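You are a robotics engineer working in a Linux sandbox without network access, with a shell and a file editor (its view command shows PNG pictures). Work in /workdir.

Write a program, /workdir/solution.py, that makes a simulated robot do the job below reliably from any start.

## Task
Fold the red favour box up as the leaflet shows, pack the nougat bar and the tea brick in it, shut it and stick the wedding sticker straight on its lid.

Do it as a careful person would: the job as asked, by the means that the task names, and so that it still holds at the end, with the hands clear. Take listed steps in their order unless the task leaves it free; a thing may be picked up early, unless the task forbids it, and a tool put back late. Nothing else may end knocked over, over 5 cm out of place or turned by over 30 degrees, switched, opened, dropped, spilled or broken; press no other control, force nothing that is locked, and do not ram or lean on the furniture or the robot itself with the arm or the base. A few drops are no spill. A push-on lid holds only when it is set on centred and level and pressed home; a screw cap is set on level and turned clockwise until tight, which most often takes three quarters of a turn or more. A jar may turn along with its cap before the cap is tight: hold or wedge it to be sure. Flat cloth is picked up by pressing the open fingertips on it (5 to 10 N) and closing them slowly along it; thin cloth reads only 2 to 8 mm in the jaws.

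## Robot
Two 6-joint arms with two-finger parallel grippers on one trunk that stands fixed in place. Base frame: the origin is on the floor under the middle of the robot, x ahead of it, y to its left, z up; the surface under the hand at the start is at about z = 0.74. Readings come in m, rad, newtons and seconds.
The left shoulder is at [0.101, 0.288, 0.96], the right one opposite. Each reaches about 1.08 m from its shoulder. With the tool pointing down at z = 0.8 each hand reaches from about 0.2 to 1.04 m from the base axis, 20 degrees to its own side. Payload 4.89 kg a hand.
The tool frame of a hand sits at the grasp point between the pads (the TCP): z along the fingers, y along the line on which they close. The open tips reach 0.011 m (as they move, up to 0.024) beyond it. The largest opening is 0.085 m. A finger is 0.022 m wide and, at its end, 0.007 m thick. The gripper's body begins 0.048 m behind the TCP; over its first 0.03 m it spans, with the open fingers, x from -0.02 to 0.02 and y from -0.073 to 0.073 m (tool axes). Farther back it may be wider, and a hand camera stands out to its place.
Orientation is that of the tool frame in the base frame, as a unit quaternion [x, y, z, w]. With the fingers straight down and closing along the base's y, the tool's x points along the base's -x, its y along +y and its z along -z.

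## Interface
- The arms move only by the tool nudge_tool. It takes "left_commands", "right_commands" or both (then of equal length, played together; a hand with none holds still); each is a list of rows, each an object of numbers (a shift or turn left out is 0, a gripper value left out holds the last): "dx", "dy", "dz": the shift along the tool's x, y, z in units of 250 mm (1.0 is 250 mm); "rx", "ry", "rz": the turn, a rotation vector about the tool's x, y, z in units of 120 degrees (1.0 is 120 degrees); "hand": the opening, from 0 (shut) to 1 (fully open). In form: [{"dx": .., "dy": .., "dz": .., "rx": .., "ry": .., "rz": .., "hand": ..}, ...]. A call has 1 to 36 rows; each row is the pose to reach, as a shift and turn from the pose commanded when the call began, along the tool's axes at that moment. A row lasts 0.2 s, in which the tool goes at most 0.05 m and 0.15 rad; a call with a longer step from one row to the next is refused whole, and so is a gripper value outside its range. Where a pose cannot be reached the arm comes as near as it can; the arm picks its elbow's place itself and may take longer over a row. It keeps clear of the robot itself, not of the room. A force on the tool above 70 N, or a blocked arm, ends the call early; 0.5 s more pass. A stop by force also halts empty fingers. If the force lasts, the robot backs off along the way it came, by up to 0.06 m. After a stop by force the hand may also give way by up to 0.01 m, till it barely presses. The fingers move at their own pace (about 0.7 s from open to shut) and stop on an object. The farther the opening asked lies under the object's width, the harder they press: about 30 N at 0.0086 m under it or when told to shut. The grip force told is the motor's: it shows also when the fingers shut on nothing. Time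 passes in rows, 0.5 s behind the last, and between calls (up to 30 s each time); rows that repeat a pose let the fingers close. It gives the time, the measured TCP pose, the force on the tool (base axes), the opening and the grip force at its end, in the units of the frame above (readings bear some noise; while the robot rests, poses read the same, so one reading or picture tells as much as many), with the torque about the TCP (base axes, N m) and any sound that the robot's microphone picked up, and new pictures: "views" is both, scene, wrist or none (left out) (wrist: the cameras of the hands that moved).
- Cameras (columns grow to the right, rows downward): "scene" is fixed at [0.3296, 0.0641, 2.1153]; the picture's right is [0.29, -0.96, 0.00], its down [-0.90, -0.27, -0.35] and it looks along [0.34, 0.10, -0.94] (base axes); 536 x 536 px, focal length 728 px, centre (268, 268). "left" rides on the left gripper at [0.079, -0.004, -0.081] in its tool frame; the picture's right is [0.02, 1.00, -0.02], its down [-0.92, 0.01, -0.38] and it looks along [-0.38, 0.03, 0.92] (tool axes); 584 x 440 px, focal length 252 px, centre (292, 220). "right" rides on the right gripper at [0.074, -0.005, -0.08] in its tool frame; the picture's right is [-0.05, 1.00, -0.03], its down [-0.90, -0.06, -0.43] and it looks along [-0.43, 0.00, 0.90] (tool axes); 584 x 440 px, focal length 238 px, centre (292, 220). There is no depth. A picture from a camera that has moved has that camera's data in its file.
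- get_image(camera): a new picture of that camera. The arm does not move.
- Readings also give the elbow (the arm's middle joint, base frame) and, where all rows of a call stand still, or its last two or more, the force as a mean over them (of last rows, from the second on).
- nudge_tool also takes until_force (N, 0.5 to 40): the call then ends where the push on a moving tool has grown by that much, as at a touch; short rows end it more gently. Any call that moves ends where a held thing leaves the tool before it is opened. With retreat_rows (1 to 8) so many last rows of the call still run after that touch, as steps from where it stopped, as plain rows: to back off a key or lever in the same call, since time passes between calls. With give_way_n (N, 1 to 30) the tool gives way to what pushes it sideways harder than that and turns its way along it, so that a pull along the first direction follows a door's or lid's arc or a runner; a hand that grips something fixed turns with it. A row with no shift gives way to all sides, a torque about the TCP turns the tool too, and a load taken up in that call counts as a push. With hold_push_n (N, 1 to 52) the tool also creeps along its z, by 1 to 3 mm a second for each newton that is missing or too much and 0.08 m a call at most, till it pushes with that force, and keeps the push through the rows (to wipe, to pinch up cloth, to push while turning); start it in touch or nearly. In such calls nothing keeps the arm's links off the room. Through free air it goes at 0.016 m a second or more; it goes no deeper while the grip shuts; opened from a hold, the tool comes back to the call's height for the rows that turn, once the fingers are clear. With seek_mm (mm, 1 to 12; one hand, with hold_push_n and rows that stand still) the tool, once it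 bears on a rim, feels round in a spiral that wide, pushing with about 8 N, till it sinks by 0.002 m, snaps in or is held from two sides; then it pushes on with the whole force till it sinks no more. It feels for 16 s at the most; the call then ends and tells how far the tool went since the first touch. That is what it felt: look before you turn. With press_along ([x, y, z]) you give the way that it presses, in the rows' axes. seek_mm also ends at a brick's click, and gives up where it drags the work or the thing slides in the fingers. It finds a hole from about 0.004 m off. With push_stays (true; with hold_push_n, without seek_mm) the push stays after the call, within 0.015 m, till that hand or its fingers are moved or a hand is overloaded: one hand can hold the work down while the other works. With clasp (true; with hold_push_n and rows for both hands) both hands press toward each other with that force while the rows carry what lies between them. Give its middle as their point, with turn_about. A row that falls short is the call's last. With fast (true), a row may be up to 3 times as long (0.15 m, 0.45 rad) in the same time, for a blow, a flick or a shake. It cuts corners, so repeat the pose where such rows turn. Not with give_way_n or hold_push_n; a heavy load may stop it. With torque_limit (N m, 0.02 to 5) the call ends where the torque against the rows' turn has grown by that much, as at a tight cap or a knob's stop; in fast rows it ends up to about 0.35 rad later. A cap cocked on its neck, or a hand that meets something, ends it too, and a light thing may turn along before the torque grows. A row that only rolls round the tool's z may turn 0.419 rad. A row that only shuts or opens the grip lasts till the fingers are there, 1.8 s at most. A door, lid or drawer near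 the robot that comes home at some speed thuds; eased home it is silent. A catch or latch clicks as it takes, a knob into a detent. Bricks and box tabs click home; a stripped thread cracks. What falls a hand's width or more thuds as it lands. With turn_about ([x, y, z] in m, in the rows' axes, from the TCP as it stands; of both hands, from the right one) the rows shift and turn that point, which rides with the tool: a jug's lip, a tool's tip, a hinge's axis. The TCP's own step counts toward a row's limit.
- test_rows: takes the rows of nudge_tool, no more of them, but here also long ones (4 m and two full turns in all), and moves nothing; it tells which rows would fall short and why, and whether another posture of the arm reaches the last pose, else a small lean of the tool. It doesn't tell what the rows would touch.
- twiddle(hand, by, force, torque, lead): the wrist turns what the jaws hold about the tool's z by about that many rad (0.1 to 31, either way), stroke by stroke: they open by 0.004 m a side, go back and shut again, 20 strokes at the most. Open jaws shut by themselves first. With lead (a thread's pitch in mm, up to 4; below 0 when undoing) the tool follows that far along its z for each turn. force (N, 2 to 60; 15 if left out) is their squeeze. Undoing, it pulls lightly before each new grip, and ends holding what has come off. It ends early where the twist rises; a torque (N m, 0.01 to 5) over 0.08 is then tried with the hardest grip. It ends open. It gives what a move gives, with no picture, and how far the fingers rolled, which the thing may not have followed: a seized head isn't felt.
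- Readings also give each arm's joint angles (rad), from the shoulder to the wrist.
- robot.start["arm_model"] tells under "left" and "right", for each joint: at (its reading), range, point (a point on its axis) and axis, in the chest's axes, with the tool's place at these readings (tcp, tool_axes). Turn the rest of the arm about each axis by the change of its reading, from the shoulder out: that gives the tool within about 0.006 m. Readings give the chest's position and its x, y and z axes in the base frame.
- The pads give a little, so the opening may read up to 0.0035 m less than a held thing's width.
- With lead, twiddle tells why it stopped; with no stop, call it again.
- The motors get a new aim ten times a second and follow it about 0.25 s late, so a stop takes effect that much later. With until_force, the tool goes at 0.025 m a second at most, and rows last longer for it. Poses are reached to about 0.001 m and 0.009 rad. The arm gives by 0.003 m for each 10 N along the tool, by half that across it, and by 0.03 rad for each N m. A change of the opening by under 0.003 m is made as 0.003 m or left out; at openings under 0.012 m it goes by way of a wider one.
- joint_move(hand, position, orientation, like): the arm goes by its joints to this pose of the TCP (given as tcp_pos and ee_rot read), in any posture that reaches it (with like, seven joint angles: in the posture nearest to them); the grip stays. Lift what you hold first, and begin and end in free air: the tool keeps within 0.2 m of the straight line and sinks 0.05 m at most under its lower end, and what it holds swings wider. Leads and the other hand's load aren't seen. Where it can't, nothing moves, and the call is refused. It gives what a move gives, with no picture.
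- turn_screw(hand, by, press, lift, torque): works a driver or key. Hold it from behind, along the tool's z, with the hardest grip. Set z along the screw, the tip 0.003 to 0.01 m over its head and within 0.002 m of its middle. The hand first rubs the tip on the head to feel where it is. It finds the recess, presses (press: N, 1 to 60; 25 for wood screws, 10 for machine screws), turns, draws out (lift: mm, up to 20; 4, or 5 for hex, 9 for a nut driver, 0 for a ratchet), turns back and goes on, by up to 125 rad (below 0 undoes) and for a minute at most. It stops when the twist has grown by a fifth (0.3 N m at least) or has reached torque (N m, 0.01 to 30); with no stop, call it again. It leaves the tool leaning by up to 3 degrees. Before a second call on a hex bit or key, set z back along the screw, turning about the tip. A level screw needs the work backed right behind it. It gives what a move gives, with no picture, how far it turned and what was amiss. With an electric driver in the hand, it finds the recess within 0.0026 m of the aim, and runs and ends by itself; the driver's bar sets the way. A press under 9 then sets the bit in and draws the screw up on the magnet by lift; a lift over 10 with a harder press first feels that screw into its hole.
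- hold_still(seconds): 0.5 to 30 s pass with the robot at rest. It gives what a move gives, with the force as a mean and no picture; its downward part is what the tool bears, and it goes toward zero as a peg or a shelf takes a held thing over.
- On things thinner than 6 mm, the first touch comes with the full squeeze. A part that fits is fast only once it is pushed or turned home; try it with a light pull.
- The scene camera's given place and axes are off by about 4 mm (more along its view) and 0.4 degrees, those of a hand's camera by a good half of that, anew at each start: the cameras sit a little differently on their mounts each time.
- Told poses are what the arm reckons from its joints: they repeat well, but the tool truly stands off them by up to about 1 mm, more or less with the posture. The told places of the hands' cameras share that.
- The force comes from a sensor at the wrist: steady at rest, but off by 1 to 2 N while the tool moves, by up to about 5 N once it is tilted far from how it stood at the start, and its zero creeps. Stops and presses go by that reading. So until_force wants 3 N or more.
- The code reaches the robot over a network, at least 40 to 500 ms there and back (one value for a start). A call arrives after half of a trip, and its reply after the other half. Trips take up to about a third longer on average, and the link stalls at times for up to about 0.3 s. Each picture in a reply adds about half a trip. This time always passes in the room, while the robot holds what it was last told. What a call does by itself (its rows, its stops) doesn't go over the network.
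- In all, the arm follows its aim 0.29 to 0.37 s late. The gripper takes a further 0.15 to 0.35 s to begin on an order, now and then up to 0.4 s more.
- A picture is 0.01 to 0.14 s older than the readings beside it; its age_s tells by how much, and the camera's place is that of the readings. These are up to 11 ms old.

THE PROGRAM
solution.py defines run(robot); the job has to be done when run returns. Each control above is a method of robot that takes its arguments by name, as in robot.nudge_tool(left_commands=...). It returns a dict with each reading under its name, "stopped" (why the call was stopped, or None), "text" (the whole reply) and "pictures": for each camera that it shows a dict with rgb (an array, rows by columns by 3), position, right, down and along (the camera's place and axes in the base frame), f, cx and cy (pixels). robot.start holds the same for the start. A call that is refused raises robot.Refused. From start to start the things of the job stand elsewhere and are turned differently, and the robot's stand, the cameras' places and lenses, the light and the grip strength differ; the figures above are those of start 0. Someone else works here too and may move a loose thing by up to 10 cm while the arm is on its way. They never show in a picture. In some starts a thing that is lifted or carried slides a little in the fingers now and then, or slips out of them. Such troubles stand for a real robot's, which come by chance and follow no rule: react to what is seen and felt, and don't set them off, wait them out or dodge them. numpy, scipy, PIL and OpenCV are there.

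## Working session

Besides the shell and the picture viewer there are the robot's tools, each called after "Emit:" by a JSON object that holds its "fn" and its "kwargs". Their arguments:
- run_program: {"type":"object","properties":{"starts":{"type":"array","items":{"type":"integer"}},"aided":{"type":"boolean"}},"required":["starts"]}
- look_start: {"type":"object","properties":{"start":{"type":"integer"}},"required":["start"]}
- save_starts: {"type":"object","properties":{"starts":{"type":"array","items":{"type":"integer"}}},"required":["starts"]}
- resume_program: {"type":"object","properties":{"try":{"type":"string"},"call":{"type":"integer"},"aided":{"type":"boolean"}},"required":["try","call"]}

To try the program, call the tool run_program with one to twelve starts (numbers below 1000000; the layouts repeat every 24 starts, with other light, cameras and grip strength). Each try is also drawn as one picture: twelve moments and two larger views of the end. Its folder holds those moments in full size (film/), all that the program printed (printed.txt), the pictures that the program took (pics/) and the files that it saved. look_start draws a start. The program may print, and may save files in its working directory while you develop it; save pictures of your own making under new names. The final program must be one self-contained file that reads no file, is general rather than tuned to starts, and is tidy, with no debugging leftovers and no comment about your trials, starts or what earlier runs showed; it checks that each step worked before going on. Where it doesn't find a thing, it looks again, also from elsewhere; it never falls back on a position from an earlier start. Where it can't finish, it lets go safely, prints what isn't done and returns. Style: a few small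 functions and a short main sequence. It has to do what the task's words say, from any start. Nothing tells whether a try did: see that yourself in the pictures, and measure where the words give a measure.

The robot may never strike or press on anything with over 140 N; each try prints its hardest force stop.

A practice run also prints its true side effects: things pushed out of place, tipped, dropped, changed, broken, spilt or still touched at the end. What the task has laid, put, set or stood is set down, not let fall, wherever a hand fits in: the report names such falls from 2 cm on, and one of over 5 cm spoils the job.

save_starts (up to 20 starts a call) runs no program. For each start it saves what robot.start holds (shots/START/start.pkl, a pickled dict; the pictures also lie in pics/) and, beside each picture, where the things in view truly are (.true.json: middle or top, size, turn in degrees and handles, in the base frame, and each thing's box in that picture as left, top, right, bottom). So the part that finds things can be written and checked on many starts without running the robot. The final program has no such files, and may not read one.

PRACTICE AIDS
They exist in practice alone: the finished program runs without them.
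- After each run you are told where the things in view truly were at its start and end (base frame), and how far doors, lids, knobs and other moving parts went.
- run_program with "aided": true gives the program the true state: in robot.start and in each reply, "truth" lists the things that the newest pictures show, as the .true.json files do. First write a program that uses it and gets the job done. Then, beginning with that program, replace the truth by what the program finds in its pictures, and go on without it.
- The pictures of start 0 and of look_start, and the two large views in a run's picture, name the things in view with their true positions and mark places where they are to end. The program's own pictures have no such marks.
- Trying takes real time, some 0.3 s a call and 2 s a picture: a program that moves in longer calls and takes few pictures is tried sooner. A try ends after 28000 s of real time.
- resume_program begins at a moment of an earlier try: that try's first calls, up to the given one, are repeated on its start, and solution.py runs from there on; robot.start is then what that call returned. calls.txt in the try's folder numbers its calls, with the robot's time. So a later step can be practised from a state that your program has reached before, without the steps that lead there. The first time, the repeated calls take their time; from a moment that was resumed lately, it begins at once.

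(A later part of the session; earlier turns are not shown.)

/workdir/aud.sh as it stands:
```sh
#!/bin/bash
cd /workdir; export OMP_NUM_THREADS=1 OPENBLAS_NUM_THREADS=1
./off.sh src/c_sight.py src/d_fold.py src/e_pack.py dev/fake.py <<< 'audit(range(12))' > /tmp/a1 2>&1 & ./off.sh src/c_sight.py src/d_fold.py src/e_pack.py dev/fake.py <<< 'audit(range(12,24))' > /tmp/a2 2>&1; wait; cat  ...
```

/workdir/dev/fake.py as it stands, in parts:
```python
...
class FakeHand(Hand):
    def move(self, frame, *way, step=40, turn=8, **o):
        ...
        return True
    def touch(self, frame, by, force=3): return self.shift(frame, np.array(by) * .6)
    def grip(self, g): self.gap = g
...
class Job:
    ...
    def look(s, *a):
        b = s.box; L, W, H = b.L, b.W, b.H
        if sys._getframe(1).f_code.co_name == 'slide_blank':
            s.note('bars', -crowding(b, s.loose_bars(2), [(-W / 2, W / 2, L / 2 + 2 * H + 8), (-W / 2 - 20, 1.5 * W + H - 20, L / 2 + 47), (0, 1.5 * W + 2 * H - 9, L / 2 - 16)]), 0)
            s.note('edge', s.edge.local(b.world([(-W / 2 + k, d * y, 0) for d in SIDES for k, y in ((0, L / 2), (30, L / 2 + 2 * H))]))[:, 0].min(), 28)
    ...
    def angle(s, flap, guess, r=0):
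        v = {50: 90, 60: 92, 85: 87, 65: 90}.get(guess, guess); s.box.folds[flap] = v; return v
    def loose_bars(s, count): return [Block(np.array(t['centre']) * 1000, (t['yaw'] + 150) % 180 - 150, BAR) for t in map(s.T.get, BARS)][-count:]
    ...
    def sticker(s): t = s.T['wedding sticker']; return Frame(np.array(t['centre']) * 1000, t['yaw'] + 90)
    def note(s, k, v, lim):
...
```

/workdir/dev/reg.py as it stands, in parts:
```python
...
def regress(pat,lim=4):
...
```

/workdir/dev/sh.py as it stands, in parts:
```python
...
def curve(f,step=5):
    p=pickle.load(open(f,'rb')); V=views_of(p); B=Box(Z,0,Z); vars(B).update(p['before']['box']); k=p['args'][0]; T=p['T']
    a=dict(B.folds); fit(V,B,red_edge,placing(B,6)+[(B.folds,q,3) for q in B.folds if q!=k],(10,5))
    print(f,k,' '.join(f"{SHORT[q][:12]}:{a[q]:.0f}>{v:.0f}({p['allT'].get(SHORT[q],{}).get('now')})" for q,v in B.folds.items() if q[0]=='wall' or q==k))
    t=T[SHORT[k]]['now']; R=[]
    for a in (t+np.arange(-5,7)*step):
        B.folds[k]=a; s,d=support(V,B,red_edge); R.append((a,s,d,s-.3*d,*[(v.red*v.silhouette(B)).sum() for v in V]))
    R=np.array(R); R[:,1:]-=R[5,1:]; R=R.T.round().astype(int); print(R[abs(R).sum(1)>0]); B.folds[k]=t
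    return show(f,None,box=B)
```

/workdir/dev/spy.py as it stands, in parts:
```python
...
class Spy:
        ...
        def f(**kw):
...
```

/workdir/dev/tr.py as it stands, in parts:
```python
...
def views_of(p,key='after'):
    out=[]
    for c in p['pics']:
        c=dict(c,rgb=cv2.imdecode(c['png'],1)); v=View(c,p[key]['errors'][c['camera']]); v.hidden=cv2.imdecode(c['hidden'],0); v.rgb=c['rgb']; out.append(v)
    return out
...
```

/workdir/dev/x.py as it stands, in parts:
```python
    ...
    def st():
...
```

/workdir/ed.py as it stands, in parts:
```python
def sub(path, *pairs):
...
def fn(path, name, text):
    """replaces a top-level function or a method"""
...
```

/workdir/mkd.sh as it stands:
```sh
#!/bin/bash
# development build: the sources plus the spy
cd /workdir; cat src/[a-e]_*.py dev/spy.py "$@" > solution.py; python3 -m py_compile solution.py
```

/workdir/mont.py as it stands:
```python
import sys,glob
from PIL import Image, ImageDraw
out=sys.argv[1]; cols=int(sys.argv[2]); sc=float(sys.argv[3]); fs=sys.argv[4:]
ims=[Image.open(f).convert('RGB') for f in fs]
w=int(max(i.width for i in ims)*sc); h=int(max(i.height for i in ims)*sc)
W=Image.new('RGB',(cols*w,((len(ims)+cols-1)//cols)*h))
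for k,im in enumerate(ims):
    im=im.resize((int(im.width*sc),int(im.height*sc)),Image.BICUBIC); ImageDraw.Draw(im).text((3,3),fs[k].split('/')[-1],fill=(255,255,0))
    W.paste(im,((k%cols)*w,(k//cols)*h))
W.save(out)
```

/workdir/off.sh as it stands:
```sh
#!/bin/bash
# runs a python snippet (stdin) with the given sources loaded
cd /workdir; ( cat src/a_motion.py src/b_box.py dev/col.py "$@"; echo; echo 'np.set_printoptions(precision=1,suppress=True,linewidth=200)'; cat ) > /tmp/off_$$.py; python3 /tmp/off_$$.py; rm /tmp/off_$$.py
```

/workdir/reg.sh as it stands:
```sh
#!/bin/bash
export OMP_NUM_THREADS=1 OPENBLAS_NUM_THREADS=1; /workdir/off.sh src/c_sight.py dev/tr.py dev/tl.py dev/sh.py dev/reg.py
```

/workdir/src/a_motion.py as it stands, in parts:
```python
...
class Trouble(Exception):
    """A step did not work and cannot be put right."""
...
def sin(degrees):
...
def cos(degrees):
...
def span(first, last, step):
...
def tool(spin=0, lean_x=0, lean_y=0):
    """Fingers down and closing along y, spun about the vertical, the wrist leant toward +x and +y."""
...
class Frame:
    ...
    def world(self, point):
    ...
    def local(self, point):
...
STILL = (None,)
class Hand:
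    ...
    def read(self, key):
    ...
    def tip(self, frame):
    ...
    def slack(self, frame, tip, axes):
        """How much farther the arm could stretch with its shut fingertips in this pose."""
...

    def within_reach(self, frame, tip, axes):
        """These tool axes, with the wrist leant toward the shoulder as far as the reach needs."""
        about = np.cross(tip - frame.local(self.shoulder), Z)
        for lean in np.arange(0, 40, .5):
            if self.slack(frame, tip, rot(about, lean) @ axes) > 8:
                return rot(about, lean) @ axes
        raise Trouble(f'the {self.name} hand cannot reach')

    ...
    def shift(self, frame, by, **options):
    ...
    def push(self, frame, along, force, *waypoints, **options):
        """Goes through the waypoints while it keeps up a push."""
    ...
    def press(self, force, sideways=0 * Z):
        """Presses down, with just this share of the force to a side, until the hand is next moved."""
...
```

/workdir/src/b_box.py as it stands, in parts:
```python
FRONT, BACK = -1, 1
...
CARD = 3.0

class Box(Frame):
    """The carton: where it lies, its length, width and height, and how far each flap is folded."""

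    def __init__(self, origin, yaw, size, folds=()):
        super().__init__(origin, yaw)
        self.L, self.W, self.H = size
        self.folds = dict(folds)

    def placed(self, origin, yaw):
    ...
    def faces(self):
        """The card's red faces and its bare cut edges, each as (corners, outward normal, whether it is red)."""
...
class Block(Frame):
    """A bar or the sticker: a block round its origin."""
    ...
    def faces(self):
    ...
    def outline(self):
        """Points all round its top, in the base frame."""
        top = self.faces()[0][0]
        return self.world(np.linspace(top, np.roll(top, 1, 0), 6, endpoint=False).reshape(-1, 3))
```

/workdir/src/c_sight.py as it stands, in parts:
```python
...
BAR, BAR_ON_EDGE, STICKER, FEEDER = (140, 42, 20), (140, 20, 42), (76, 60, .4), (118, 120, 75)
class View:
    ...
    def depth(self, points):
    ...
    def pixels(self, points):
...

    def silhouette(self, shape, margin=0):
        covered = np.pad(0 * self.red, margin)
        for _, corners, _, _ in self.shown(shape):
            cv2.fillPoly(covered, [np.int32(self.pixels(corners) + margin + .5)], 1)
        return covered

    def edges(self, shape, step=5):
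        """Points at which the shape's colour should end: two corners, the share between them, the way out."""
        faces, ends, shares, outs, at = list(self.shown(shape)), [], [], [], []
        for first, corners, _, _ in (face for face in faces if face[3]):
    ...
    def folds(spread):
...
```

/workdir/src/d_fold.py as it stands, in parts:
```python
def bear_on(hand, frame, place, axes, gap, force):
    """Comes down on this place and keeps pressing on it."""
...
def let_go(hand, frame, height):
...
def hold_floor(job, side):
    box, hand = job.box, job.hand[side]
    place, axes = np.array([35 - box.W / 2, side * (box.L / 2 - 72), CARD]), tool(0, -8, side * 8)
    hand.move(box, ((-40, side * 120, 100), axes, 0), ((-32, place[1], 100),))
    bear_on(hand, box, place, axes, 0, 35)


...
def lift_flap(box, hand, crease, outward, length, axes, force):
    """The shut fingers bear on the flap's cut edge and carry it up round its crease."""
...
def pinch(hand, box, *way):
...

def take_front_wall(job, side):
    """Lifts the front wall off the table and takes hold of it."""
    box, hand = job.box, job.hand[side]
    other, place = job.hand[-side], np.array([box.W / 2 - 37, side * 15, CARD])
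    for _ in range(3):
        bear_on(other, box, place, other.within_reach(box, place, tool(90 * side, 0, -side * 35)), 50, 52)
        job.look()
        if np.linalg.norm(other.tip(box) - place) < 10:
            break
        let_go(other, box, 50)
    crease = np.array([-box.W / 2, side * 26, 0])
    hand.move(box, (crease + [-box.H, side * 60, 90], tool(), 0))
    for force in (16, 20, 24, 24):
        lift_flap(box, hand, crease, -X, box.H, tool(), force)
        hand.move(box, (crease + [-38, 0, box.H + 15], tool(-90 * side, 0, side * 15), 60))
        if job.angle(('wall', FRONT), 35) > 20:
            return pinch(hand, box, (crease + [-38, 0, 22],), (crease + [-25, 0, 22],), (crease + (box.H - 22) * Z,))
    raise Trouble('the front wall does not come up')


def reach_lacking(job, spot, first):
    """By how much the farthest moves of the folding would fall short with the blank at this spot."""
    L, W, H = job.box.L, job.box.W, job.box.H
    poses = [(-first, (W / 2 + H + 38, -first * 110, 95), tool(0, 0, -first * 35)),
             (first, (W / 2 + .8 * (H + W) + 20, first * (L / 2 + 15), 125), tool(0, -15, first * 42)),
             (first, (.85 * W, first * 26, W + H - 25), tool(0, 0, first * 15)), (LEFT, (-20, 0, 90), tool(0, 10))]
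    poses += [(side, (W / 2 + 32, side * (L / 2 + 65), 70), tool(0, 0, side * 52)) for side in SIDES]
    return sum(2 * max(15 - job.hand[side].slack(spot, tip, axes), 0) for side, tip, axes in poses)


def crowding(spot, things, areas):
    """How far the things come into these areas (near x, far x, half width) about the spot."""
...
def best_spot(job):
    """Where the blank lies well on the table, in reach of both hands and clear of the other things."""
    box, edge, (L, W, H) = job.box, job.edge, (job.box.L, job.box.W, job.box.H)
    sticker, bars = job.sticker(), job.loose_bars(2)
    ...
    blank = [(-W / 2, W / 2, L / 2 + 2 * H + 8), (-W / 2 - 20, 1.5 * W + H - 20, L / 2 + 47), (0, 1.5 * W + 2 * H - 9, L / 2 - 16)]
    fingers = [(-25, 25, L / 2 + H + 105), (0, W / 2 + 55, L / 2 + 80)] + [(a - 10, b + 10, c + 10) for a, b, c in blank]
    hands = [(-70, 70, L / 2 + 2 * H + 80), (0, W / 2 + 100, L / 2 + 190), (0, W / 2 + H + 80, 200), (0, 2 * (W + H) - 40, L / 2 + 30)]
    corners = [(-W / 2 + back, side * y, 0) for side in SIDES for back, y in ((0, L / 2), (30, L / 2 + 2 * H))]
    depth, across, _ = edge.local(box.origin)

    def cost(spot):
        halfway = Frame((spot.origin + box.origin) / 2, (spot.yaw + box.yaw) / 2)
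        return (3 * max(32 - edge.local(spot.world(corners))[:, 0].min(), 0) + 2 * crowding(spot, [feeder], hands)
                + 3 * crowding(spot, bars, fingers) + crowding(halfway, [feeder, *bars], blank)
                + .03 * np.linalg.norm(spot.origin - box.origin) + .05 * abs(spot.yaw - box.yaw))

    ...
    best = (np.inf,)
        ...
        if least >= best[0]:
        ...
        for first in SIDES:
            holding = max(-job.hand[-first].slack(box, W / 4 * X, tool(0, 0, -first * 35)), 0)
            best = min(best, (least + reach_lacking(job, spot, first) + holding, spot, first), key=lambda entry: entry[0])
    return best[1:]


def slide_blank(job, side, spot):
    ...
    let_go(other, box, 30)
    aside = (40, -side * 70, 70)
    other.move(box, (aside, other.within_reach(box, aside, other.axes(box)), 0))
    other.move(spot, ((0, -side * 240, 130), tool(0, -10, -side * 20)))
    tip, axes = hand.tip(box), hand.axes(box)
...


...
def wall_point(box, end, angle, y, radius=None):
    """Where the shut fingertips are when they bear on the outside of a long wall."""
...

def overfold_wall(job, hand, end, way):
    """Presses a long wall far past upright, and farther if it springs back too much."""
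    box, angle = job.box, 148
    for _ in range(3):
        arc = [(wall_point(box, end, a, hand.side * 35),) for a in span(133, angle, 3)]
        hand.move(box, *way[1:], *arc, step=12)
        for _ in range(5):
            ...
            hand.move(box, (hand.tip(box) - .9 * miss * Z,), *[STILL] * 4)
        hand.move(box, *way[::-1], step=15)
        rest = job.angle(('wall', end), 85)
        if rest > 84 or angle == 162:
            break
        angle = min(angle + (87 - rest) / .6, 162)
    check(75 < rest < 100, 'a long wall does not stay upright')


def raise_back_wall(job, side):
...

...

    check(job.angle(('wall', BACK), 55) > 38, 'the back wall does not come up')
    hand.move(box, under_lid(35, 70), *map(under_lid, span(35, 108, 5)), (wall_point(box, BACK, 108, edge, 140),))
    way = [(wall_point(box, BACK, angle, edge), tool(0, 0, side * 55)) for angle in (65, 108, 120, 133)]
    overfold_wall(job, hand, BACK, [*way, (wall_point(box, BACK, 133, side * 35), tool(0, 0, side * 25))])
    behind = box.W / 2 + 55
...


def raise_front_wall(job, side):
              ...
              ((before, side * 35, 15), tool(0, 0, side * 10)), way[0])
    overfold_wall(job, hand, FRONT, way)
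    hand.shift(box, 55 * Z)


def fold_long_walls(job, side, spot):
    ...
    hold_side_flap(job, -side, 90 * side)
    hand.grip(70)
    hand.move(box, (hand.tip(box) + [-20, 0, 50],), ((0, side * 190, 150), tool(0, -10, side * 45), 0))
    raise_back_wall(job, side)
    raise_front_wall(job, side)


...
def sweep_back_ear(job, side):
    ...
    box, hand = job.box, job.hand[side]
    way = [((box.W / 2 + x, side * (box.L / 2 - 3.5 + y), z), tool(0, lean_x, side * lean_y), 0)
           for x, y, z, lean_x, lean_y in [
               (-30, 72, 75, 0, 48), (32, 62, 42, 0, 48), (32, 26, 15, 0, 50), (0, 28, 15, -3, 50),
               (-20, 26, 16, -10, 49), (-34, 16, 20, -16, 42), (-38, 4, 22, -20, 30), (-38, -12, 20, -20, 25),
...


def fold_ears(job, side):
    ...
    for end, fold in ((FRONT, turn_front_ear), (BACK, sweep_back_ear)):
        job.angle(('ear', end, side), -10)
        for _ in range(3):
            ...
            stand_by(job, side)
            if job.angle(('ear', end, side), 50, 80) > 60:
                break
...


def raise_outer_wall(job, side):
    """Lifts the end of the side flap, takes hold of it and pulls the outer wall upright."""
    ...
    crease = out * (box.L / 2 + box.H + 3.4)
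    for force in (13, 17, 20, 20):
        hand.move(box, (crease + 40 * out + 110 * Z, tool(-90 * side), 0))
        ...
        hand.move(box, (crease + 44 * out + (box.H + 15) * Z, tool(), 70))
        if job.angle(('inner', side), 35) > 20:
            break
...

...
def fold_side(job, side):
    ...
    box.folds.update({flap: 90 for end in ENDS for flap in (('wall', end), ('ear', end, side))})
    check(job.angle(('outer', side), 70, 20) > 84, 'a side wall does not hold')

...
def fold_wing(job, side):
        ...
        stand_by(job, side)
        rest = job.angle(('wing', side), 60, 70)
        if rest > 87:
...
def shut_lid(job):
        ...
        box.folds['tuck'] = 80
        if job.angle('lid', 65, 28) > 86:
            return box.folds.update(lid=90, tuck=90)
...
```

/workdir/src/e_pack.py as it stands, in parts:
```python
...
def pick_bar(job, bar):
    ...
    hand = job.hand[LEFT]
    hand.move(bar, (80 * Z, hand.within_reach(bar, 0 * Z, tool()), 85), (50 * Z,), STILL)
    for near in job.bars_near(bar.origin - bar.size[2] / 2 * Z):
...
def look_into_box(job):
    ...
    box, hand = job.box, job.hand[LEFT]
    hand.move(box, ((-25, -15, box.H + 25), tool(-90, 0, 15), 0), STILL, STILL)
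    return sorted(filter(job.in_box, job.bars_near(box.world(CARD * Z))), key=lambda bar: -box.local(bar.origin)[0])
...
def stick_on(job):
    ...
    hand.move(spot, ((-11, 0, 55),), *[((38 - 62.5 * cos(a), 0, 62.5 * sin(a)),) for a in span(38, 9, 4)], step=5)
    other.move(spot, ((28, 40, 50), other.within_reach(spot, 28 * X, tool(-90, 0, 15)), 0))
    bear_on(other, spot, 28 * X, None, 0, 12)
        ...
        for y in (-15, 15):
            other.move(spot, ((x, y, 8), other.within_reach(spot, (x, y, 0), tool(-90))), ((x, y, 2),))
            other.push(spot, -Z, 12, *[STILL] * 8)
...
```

View /workdir/v/bad1.png

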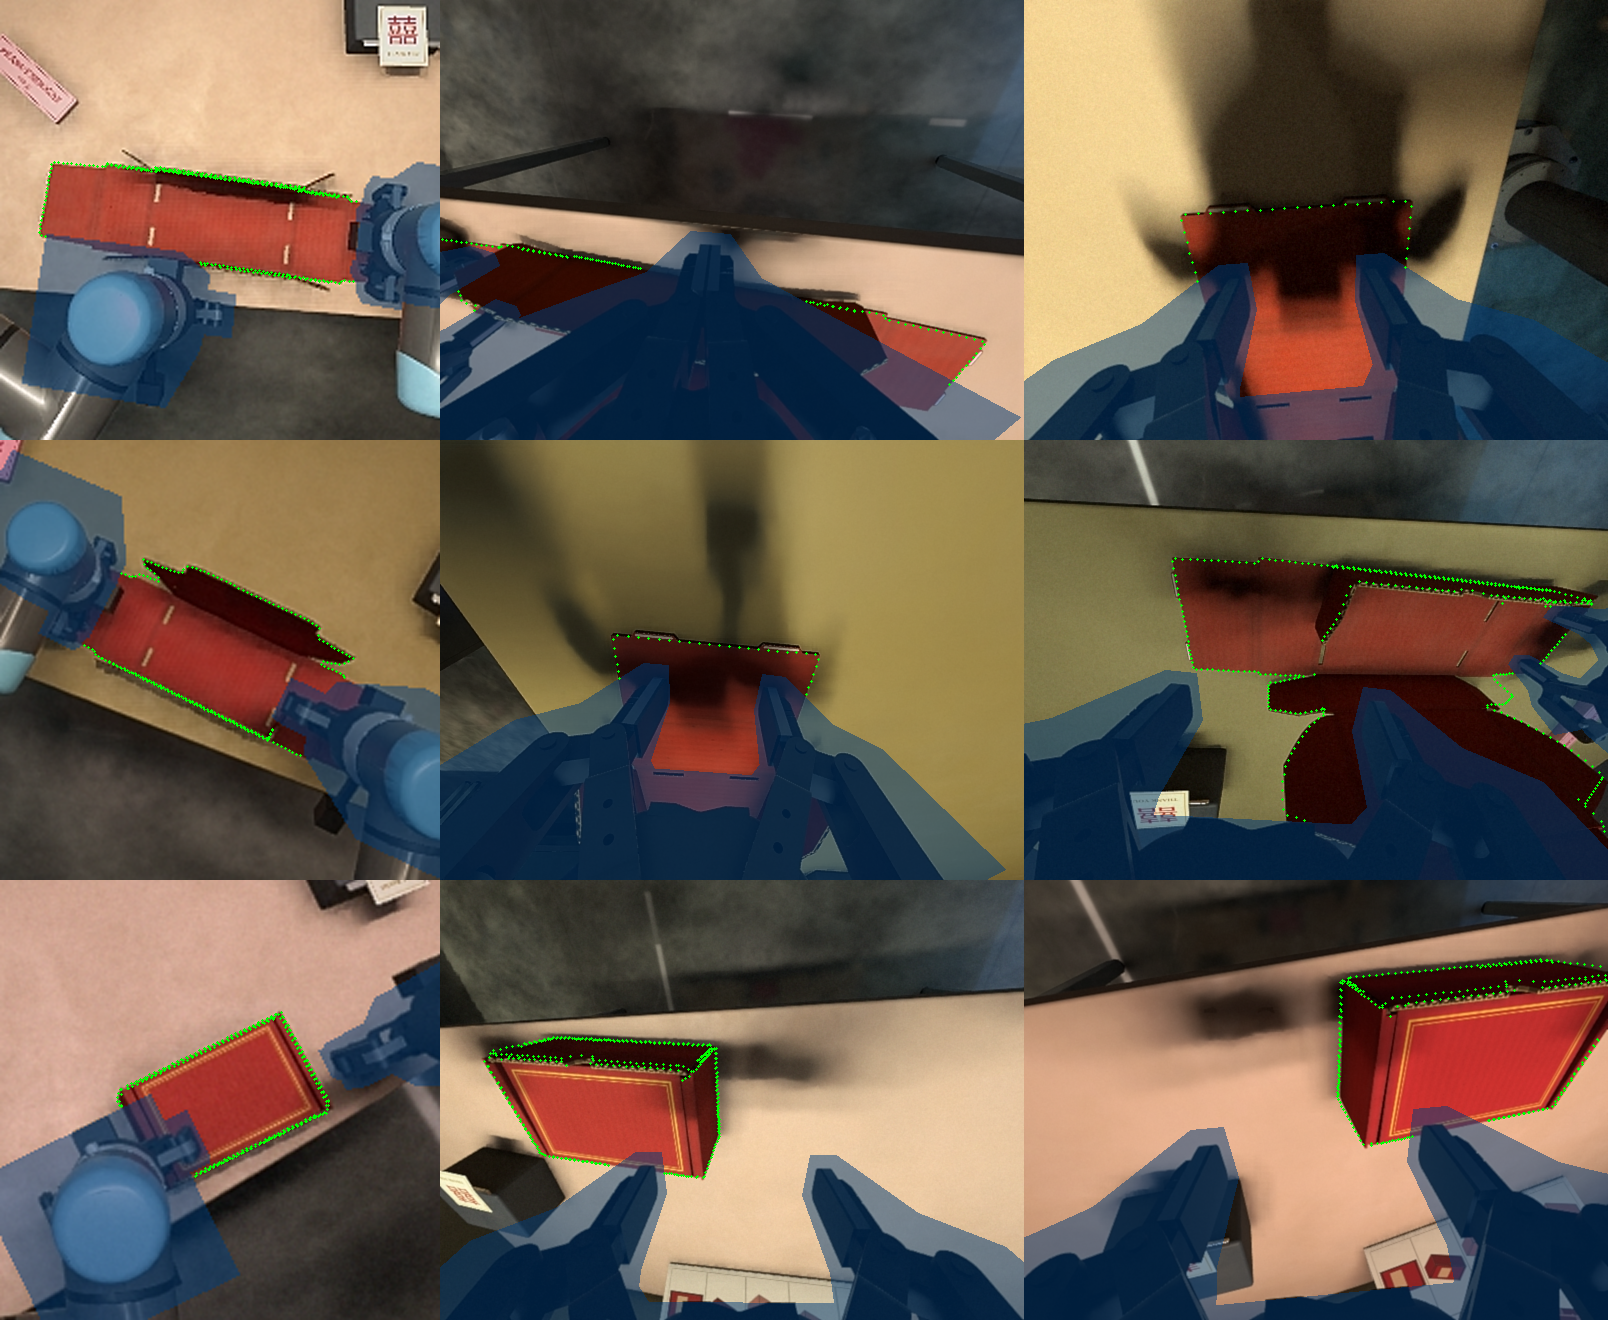

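```bash
cd /workdir && python3 - <<'EE'
from ed import *
fn(C,'silhouette','''
    def silhouette(self, shape, margin=0):
        covered = np.pad(0 * self.red, margin)
        for corners, _, _ in shape.faces():
            ring = round_about(shape.world(corners))
            if (self.depth(ring) > 12).any():
                cv2.fillPoly(covered, [np.int32(self.pixels(ring[self.depth(ring) > 12]) + margin + .5)], 1)
        return covered
''')
sub(B,'''        top = self.faces()[0][0]
        return self.world(np.linspace(top, np.roll(top, 1, 0), 6, endpoint=False).reshape(-1, 3))''','''        return round_about(self.world(self.faces()[0][0]))''',
'''class Box(Frame):''','''def round_about(corners):
    """Points along the sides of a polygon, in order."""
    return np.linspace(corners, np.roll(corners, -1, 0), 6, endpoint=False, axis=1).reshape(-1, 3)


class Box(Frame):''')
fn(D,'take_front_wall','''
def front_wall_inset(job):
    """How far the middle part of the front wall's edge lies within the table."""
    box = job.box
    return job.edge.local(box.world([(-box.W / 2 - box.H, y, 0) for y in (-35, 35)]))[:, 0].max()


def draw_to_edge(job, side):
    """Drags the blank until its front wall overhangs the table, and keeps it down."""
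    box, hand = job.box, job.hand[side]
    place = np.array([box.W / 2 - 37, side * 25, CARD])
    for _ in range(4):
        bear_on(hand, box, place, tool(-90 * side, 0, side * 35), 50, 12)
        hand.push(job.edge, -Z, 12, (hand.tip(job.edge) - max(front_wall_inset(job) + 20, 0) * X,), step=5, push_stays=True)
        hand.press(40)
        job.look()
        if np.linalg.norm(hand.tip(box) - place) < 12 and front_wall_inset(job) < -12:
            return
        let_go(hand, box, 50)
    raise Trouble('the blank does not slide')


def take_front_wall(job, side):
    """Lifts the front wall from below and takes hold of it."""
    box, hand = job.box, job.hand[side]
    crease = np.array([-box.W / 2, side * 26, 0])

    def under_edge(angle, off=0):
        axes = tool(0, np.interp(angle, [20, 55], [-22, 0]))
        return crease + box.H * (Z * sin(angle) - X * cos(angle)) + axes @ [11 + off, 0, 12], axes, 0

    for _ in range(3):
        hand.move(box, (crease + [-box.H - 25, side * 40, 90], tool(0, -22), 0), under_edge(0, 12))
        hand.move(box, *map(under_edge, span(0, 85, 5)), *[STILL] * 10, step=6)
        hand.move(box, (crease + [-box.H - 15, 0, box.H],), (crease + [-38, 0, box.H + 15], tool(-90 * side, 0, side * 15), 60))
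        if job.angle(('wall', FRONT), 45, 0) > 25:
            return pinch(hand, box, (crease + [-35, 0, 22],), (crease + [-20, 0, 24],), (crease + (box.H - 22) * Z,))
    raise Trouble('the front wall does not come up')
''')
sub(D,"poses = [(-first, (W / 2 + H + 38, -first * 110, 95), tool(0, 0, -first * 35)),","poses = [(-first, (W / 2 + H + 38, -first * 70, 80), tool(0, 0, -first * 35)),",
"""    depth, across, _ = edge.local(box.origin)
""","""    depth, across, _ = edge.local(box.origin)
    start = edge.world([min(depth, depth - front_wall_inset(job) - 20), across, 0])
""","Frame((spot.origin + box.origin) / 2,","Frame((spot.origin + start) / 2,",".03 * np.linalg.norm(spot.origin - box.origin)",".03 * np.linalg.norm(spot.origin - start)",
"""            holding = max(-job.hand[-first].slack(box, W / 4 * X, tool(0, 0, -first * 35)), 0)
            best = min(best, (least + reach_lacking(job, spot, first) + holding, spot, first), key=lambda entry: entry[0])""",
"""            best = min(best, (least + reach_lacking(job, spot, first), spot, first), key=lambda entry: entry[0])""",
"""    aside = (40, -side * 70, 70)
    other.move(box, (aside, other.within_reach(box, aside, other.axes(box)), 0))
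""","""    other.move(box, ((40, -side * 70, 70), None, 0))
""",
"    take_front_wall(job, side)\n    slide","    draw_to_edge(job, -side)\n    take_front_wall(job, side)\n    slide",
"    hand.grip(70)\n","    hand.grip(70)\n    box.folds['wall', FRONT] = 50\n",
"job.angle(('wall', BACK), 55)","job.angle(('wall', BACK), 55, 20)",
"job.angle(('ear', end, side), -10)","job.angle(('ear', end, side), -12, -50)",
"job.angle(('ear', end, side), 50, 80)","job.angle(('ear', end, side), 85, -50)",
"job.angle(('inner', side), 35)","job.angle(('inner', side), 35, 0)",
"job.angle(('outer', side), 70, 20)","job.angle(('outer', side), 90, 50)",
"job.angle(('wing', side), 60, 70)","job.angle(('wing', side), 90, -10)",
"job.angle('lid', 65, 28) > 86","job.angle('lid', 90, 35) > 80",
"(-30, 72, 75, 0, 48), (32, 62, 42, 0, 48), (32, 26, 15, 0, 50),","(-30, 72, 75, 0, 48), (behind, 62, 42, 0, 48), (behind, 26, 15, 0, 50),",
"""    way = [((box.W / 2 + x, side * (box.L / 2 - 3.5 + y), z)""","""    behind = 24 + box.H * cos(min(box.folds['wall', BACK], 90)) / 2 - .45 * box.W * sin(min(box.folds['ear', BACK, side], -10))
    way = [((box.W / 2 + x, side * (box.L / 2 - 3.5 + y), z)""",
"""def overfold_wall(job, hand, end, way):""","""def overfold_wall(job, hand, end, way, outlook):""",
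"""    box, angle = job.box, 148
""","""    box, angle = job.box, 149
""","""        hand.move(box, *way[1:], *arc, step=12)""","""        hand.move(box, *way, *arc, step=12)""",
"""        hand.move(box, *way[::-1], step=15)
        rest = job.angle(('wall', end), 85)
        if rest > 84 or angle == 162:
            break
        angle = min(angle + (87 - rest) / .6, 162)
""","""        hand.move(box, *way[::-1], *outlook, step=15)
        rest = job.angle(('wall', end), 85, 50)
        if rest > 82 or angle == 162:
            break
        angle = min(angle + 85 - rest, 162)
        hand.move(box, *outlook[::-1])
""",
"for angle in (65, 108, 120, 133)]\n    overfold_wall(job, hand, BACK, [*way, (wall_point(box, BACK, 133, side * 35), tool(0, 0, side * 25))])",
"for angle in (65, 108, 120, 133)]\n    overfold_wall(job, hand, BACK, [*way[1:], (wall_point(box, BACK, 133, side * 35), tool(0, 0, side * 25))], way[:1])",
"""    overfold_wall(job, hand, FRONT, way)
    hand.shift(box, 55 * Z)""","""    overfold_wall(job, hand, FRONT, way, [(way[0][0] + 55 * Z,), ((-25, side * 70, 115), tool(0, -10, side * 10))])""")
sub(E,"hand.within_reach(bar, 0 * Z, tool())","tool()",
"other.within_reach(spot, 28 * X, tool(-90, 0, 15))","tool(-90, 0, 15)","other.within_reach(spot, (x, y, 0), tool(-90))","tool(-90)")
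s=open(D).read()
import re
m=re.search(r'def lift_flap.*?\n\n\n',s,re.S); t=m[0]; s=s.replace(t,''); s=s.replace('def raise_outer_wall',t+'def raise_outer_wall').replace('for force in (13, 17, 20, 20)','for force in (15, 18, 21, 21)').replace("bear_on(hand, box, place, axes, 0, 35)","bear_on(hand, box, place, axes, 0, 45)")
open(D,'w').write(s)
sub('dev/fake.py',"v = {50: 90, 60: 92, 85: 87, 65: 90}.get(guess, guess)","v = guess",
"        if sys._getframe(1).f_code.co_name == 'slide_blank':","""        if sys._getframe(1).f_code.co_name == 'draw_to_edge':
            d = max(front_wall_inset(s) + 20, 0); s.o += f'd{d:.0f}'; st = s.sticker()
            for k in range(5):
                b.origin = b.origin - s.edge.axes @ X * d / 5
                s.note('drag', -crowding(b, [*s.loose_bars(2), Block(st.world(45 * X), st.yaw, FEEDER)], [(-W / 2, W / 2, L / 2 + 2 * H + 18), (-W / 2 - H, 1.5 * W + H - 20, L / 2 + 57)]), 0)
        if sys._getframe(1).f_code.co_name == 'slide_blank':""",
"    def touch(self, frame, by","""    def within_reach(self, frame, tip, axes):
        out = super().within_reach(frame, tip, axes); f = sys._getframe(1)
        while f.f_code.co_name in ('plan', 'move', 'shift', 'touch', 'push', 'press', 'bear_on', 'pinch', 'let_go', 'lift_flap'): f = f.f_back
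        if f.f_code.co_name not in ('pick_bar', 'pack', 'set_bar_down'): self.job.note(f'{f.f_code.co_name}/{self.name[0]} lean', -np.degrees(Rotation.from_matrix(out @ axes.T).magnitude()), -.9)
        return out
    def touch(self, frame, by""")
EE
./reg.sh <<'E'
regress('runs/0[45]*/*_look.pkl',3)
E
./aud.sh
```

```text
left inner wall 044/0204 [-0.7 -0.2] 40() 18(33.5) 1s
left outer wall 044/0228 [-0.5  0.7] 81(52.5) 79(79.3) 80() 1s
right inner wall 047/0283 [-0.2 -2.5] 41() 18(34.3) 1s
right inner wall 048/0284 [-0.2  0.3] 38() 19(35.4) 1s
left lid wing 048/0344 [ 0.8 -2.2] 87(90.5) 9s
lid 049/0447 [ 0.3 -1.5] 89(43.8) 1s
lid 050/0457 [695.5  -4.4 743.6] 84(91.4) 3s
lid 050/0508 [696.   -7.7 743.6] 88(91.5) 1s
front wall 051/0117 [-0.2  0.2] 113(86.7) 3s
left back ear 051/0140 [-0.   0.8] 96(92.3) 10s
front wall 051/0117 [1.  0.7] 118(85.3) 3s
right front ear 051/0129 [ 0.3 -0. ] -1(78.2) 5s
62 looks; median 0.7018800982990143 over 12
0 (713,193,-1)d81 (654,179,1) 
1 (739,-200,6)d47 (712,-177,-3) edge 19; raise_outer_wall/l tea 5; stick_on/l lean -4
2 (723,-143,-9)d1 (727,-83,-8) raise_back_wall/l lean -1; pick_bar/l reach 1
3 (701,154,-2)d38 (676,194,3) drag -10
4 (708,-110,-8)d0 (708,-110,-1) sweep_back_ear/l nougat 4
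5 (770,246,18)d104 (685,209,5) draw_to_edge/r lean -5
6 (763,-91,-27)d28 (739,-133,-2) edge 27; stick_on/l lean -2
7 (735,-68,-7)d19 (722,-66,-8) raise_back_wall/l lean -1
8 (718,135,4)d35 (692,130,4) sweep_back_ear/l tea 3
9 (740,-143,-7)d45 (704,-90,-8) 
10 (727,-5,-18)d29 (719,-5,-7) 
11 (747,-36,19)d36 (734,24,-11) drag -9
12 (751,62,27)d55 (715,74,2) 
13 (739,126,23)d71 (678,117,11) drag -6
14 (761,-74,13)d80 (701,-37,-3) 
15 (763,123,6)d60 (702,115,7) 
16 (708,178,1)d35 (686,220,2) 
17 (728,-194,-39)d63 (699,-173,-5) draw_to_edge/l lean -5; stick_on/l lean -2
18 (739,118,-8)d8 (731,104,-8) drag -16; sweep_back_ear/l nougat 3
19 (718,87,16)d18 (702,99,8) 
20 (735,100,-12)d61 (688,96,2) 
21 (763,-1,-31)d86 (692,18,-15) 
22 (730,-22,-11)d0 (740,-37,-4) 
23 (755,-2,-20)d14 (745,16,-11) sweep_back_ear/r label -12
```

```bash
cd /workdir && ./reg.sh <<'E'
f='runs/051_start4/0117_look.pkl'; curve(f)
p=pickle.load(open(f,'rb')); V=views_of(p); B=Box(Z,0,Z); vars(B).update(p['before']['box']); ims=[]
for a in (87,113):
    B.folds['wall',-1]=a; v=V[2]; ims.append(np.uint8(np.dstack([v.silhouette(B),v.hidden*.4,v.red>0])*255))
cv2.imwrite('v/bad1.png',np.hstack(ims)[::2,::2])
E
```

```text
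runs/051_start4/0117_look.pkl ('wall', -1) front wall:85>85(86.7) back wall:95>95(94.3)
[[   62    67    72    77    82    87    92    97   102   107   112   117]
 [  -51   -56   -57   -52   -36     0   -43   -11    -3    -7    -7    -5]
 [   -4   -12   -15   -16   -31     0   -43   -13    -9    -9   -11    -9]
 [  -49   -52   -52   -47   -27     0   -30    -7    -1    -4    -3    -2]
 [ -591  -495  -378  -257  -122     0    75    74    76    76    78    78]
 [   -8     2     1    26    24     0  -136  -316  -458  -500  -514  -478]
 [-1307 -1016  -721  -462  -231     0   240   480   708   934  1189  1304]]
```

View /workdir/v/bad1.png

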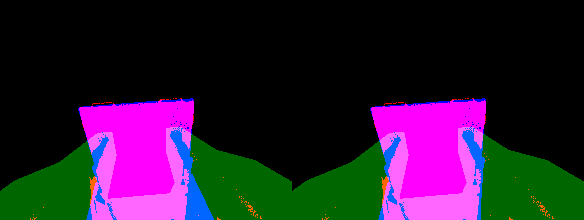

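```bash
cd /workdir && sed -i "s/v.hidden=cv2.imdecode(c\['hidden'\],0);/v.hidden=cv2.imdecode(c['hidden'],0); v.red*=1-v.hidden;/" dev/tr.py && ./reg.sh <<'E'
regress('runs/05*/*_look.pkl',3)
E
python3 mont.py v/m.png 4 0.8 shots/{3,11,18,23}/pics/000_scene.png
```

```text
lid 050/0508 [696.   -7.7 743.6] 88(91.5) 1s
front wall 051/0117 [-0.2  0.2] 113(86.7) 2s
left back ear 051/0140 [-0.   0.8] 96(92.3) 9s
34 looks; median 0.5484659566101087 over 3
```

View /workdir/v/m.png

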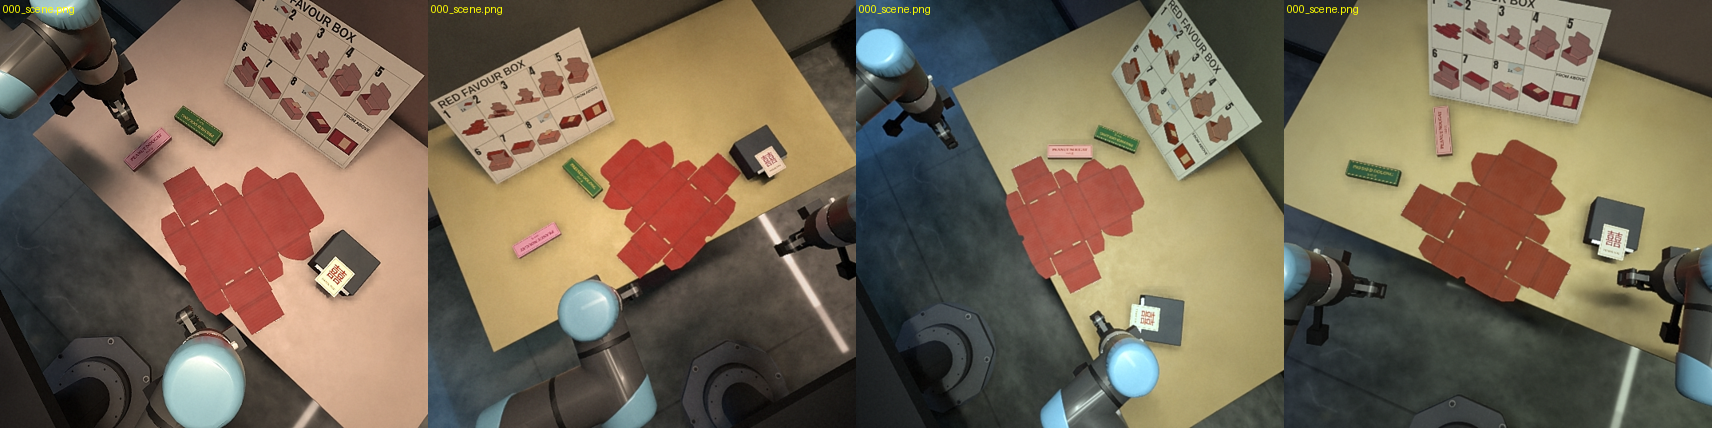

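```bash
cd /workdir && python3 - <<'EE'
from ed import *
sub(D,"+ 2 * crowding(spot, [feeder], hands)","+ 4 * crowding(spot, [feeder], hands)","(0, W / 2 + 100, L / 2 + 190)","(0, W / 2 + 110, L / 2 + 190)","(0, W / 2 + 55, L / 2 + 80)","(0, W / 2 + 60, L / 2 + 80)")
EE
./aud.sh | grep -v '^[0-9]* [^ ]* [^ ]* $'; ./mkd.sh
```

```text
1 (739,-200,6)d47 (733,-136,-3) bars -7; raise_outer_wall/l tea -10; stick_on/l lean -2
2 (723,-143,-9)d1 (727,-83,-8) raise_back_wall/l lean -1; pick_bar/l reach 1
3 (701,154,-2)d38 (676,194,3) drag -10
4 (708,-110,-8)d0 (708,-110,-1) sweep_back_ear/l nougat 4
5 (770,246,18)d104 (685,209,5) draw_to_edge/r lean -5
6 (763,-91,-27)d28 (739,-133,-2) edge 27; stick_on/l lean -2
7 (735,-68,-7)d19 (722,-66,-8) raise_back_wall/l lean -1
8 (718,135,4)d35 (692,130,4) sweep_back_ear/l tea 3
11 (747,-36,19)d36 (723,39,7) drag -9; bars -6
13 (739,126,23)d71 (678,117,11) drag -6
17 (728,-194,-39)d63 (689,-171,-8) draw_to_edge/l lean -5
18 (739,118,-8)d8 (723,104,-5) drag -16; edge 28; sweep_back_ear/l nougat 3
23 (755,-2,-20)d14 (741,48,-11) bars -4; edge 23; sweep_back_ear/l tea 3
```

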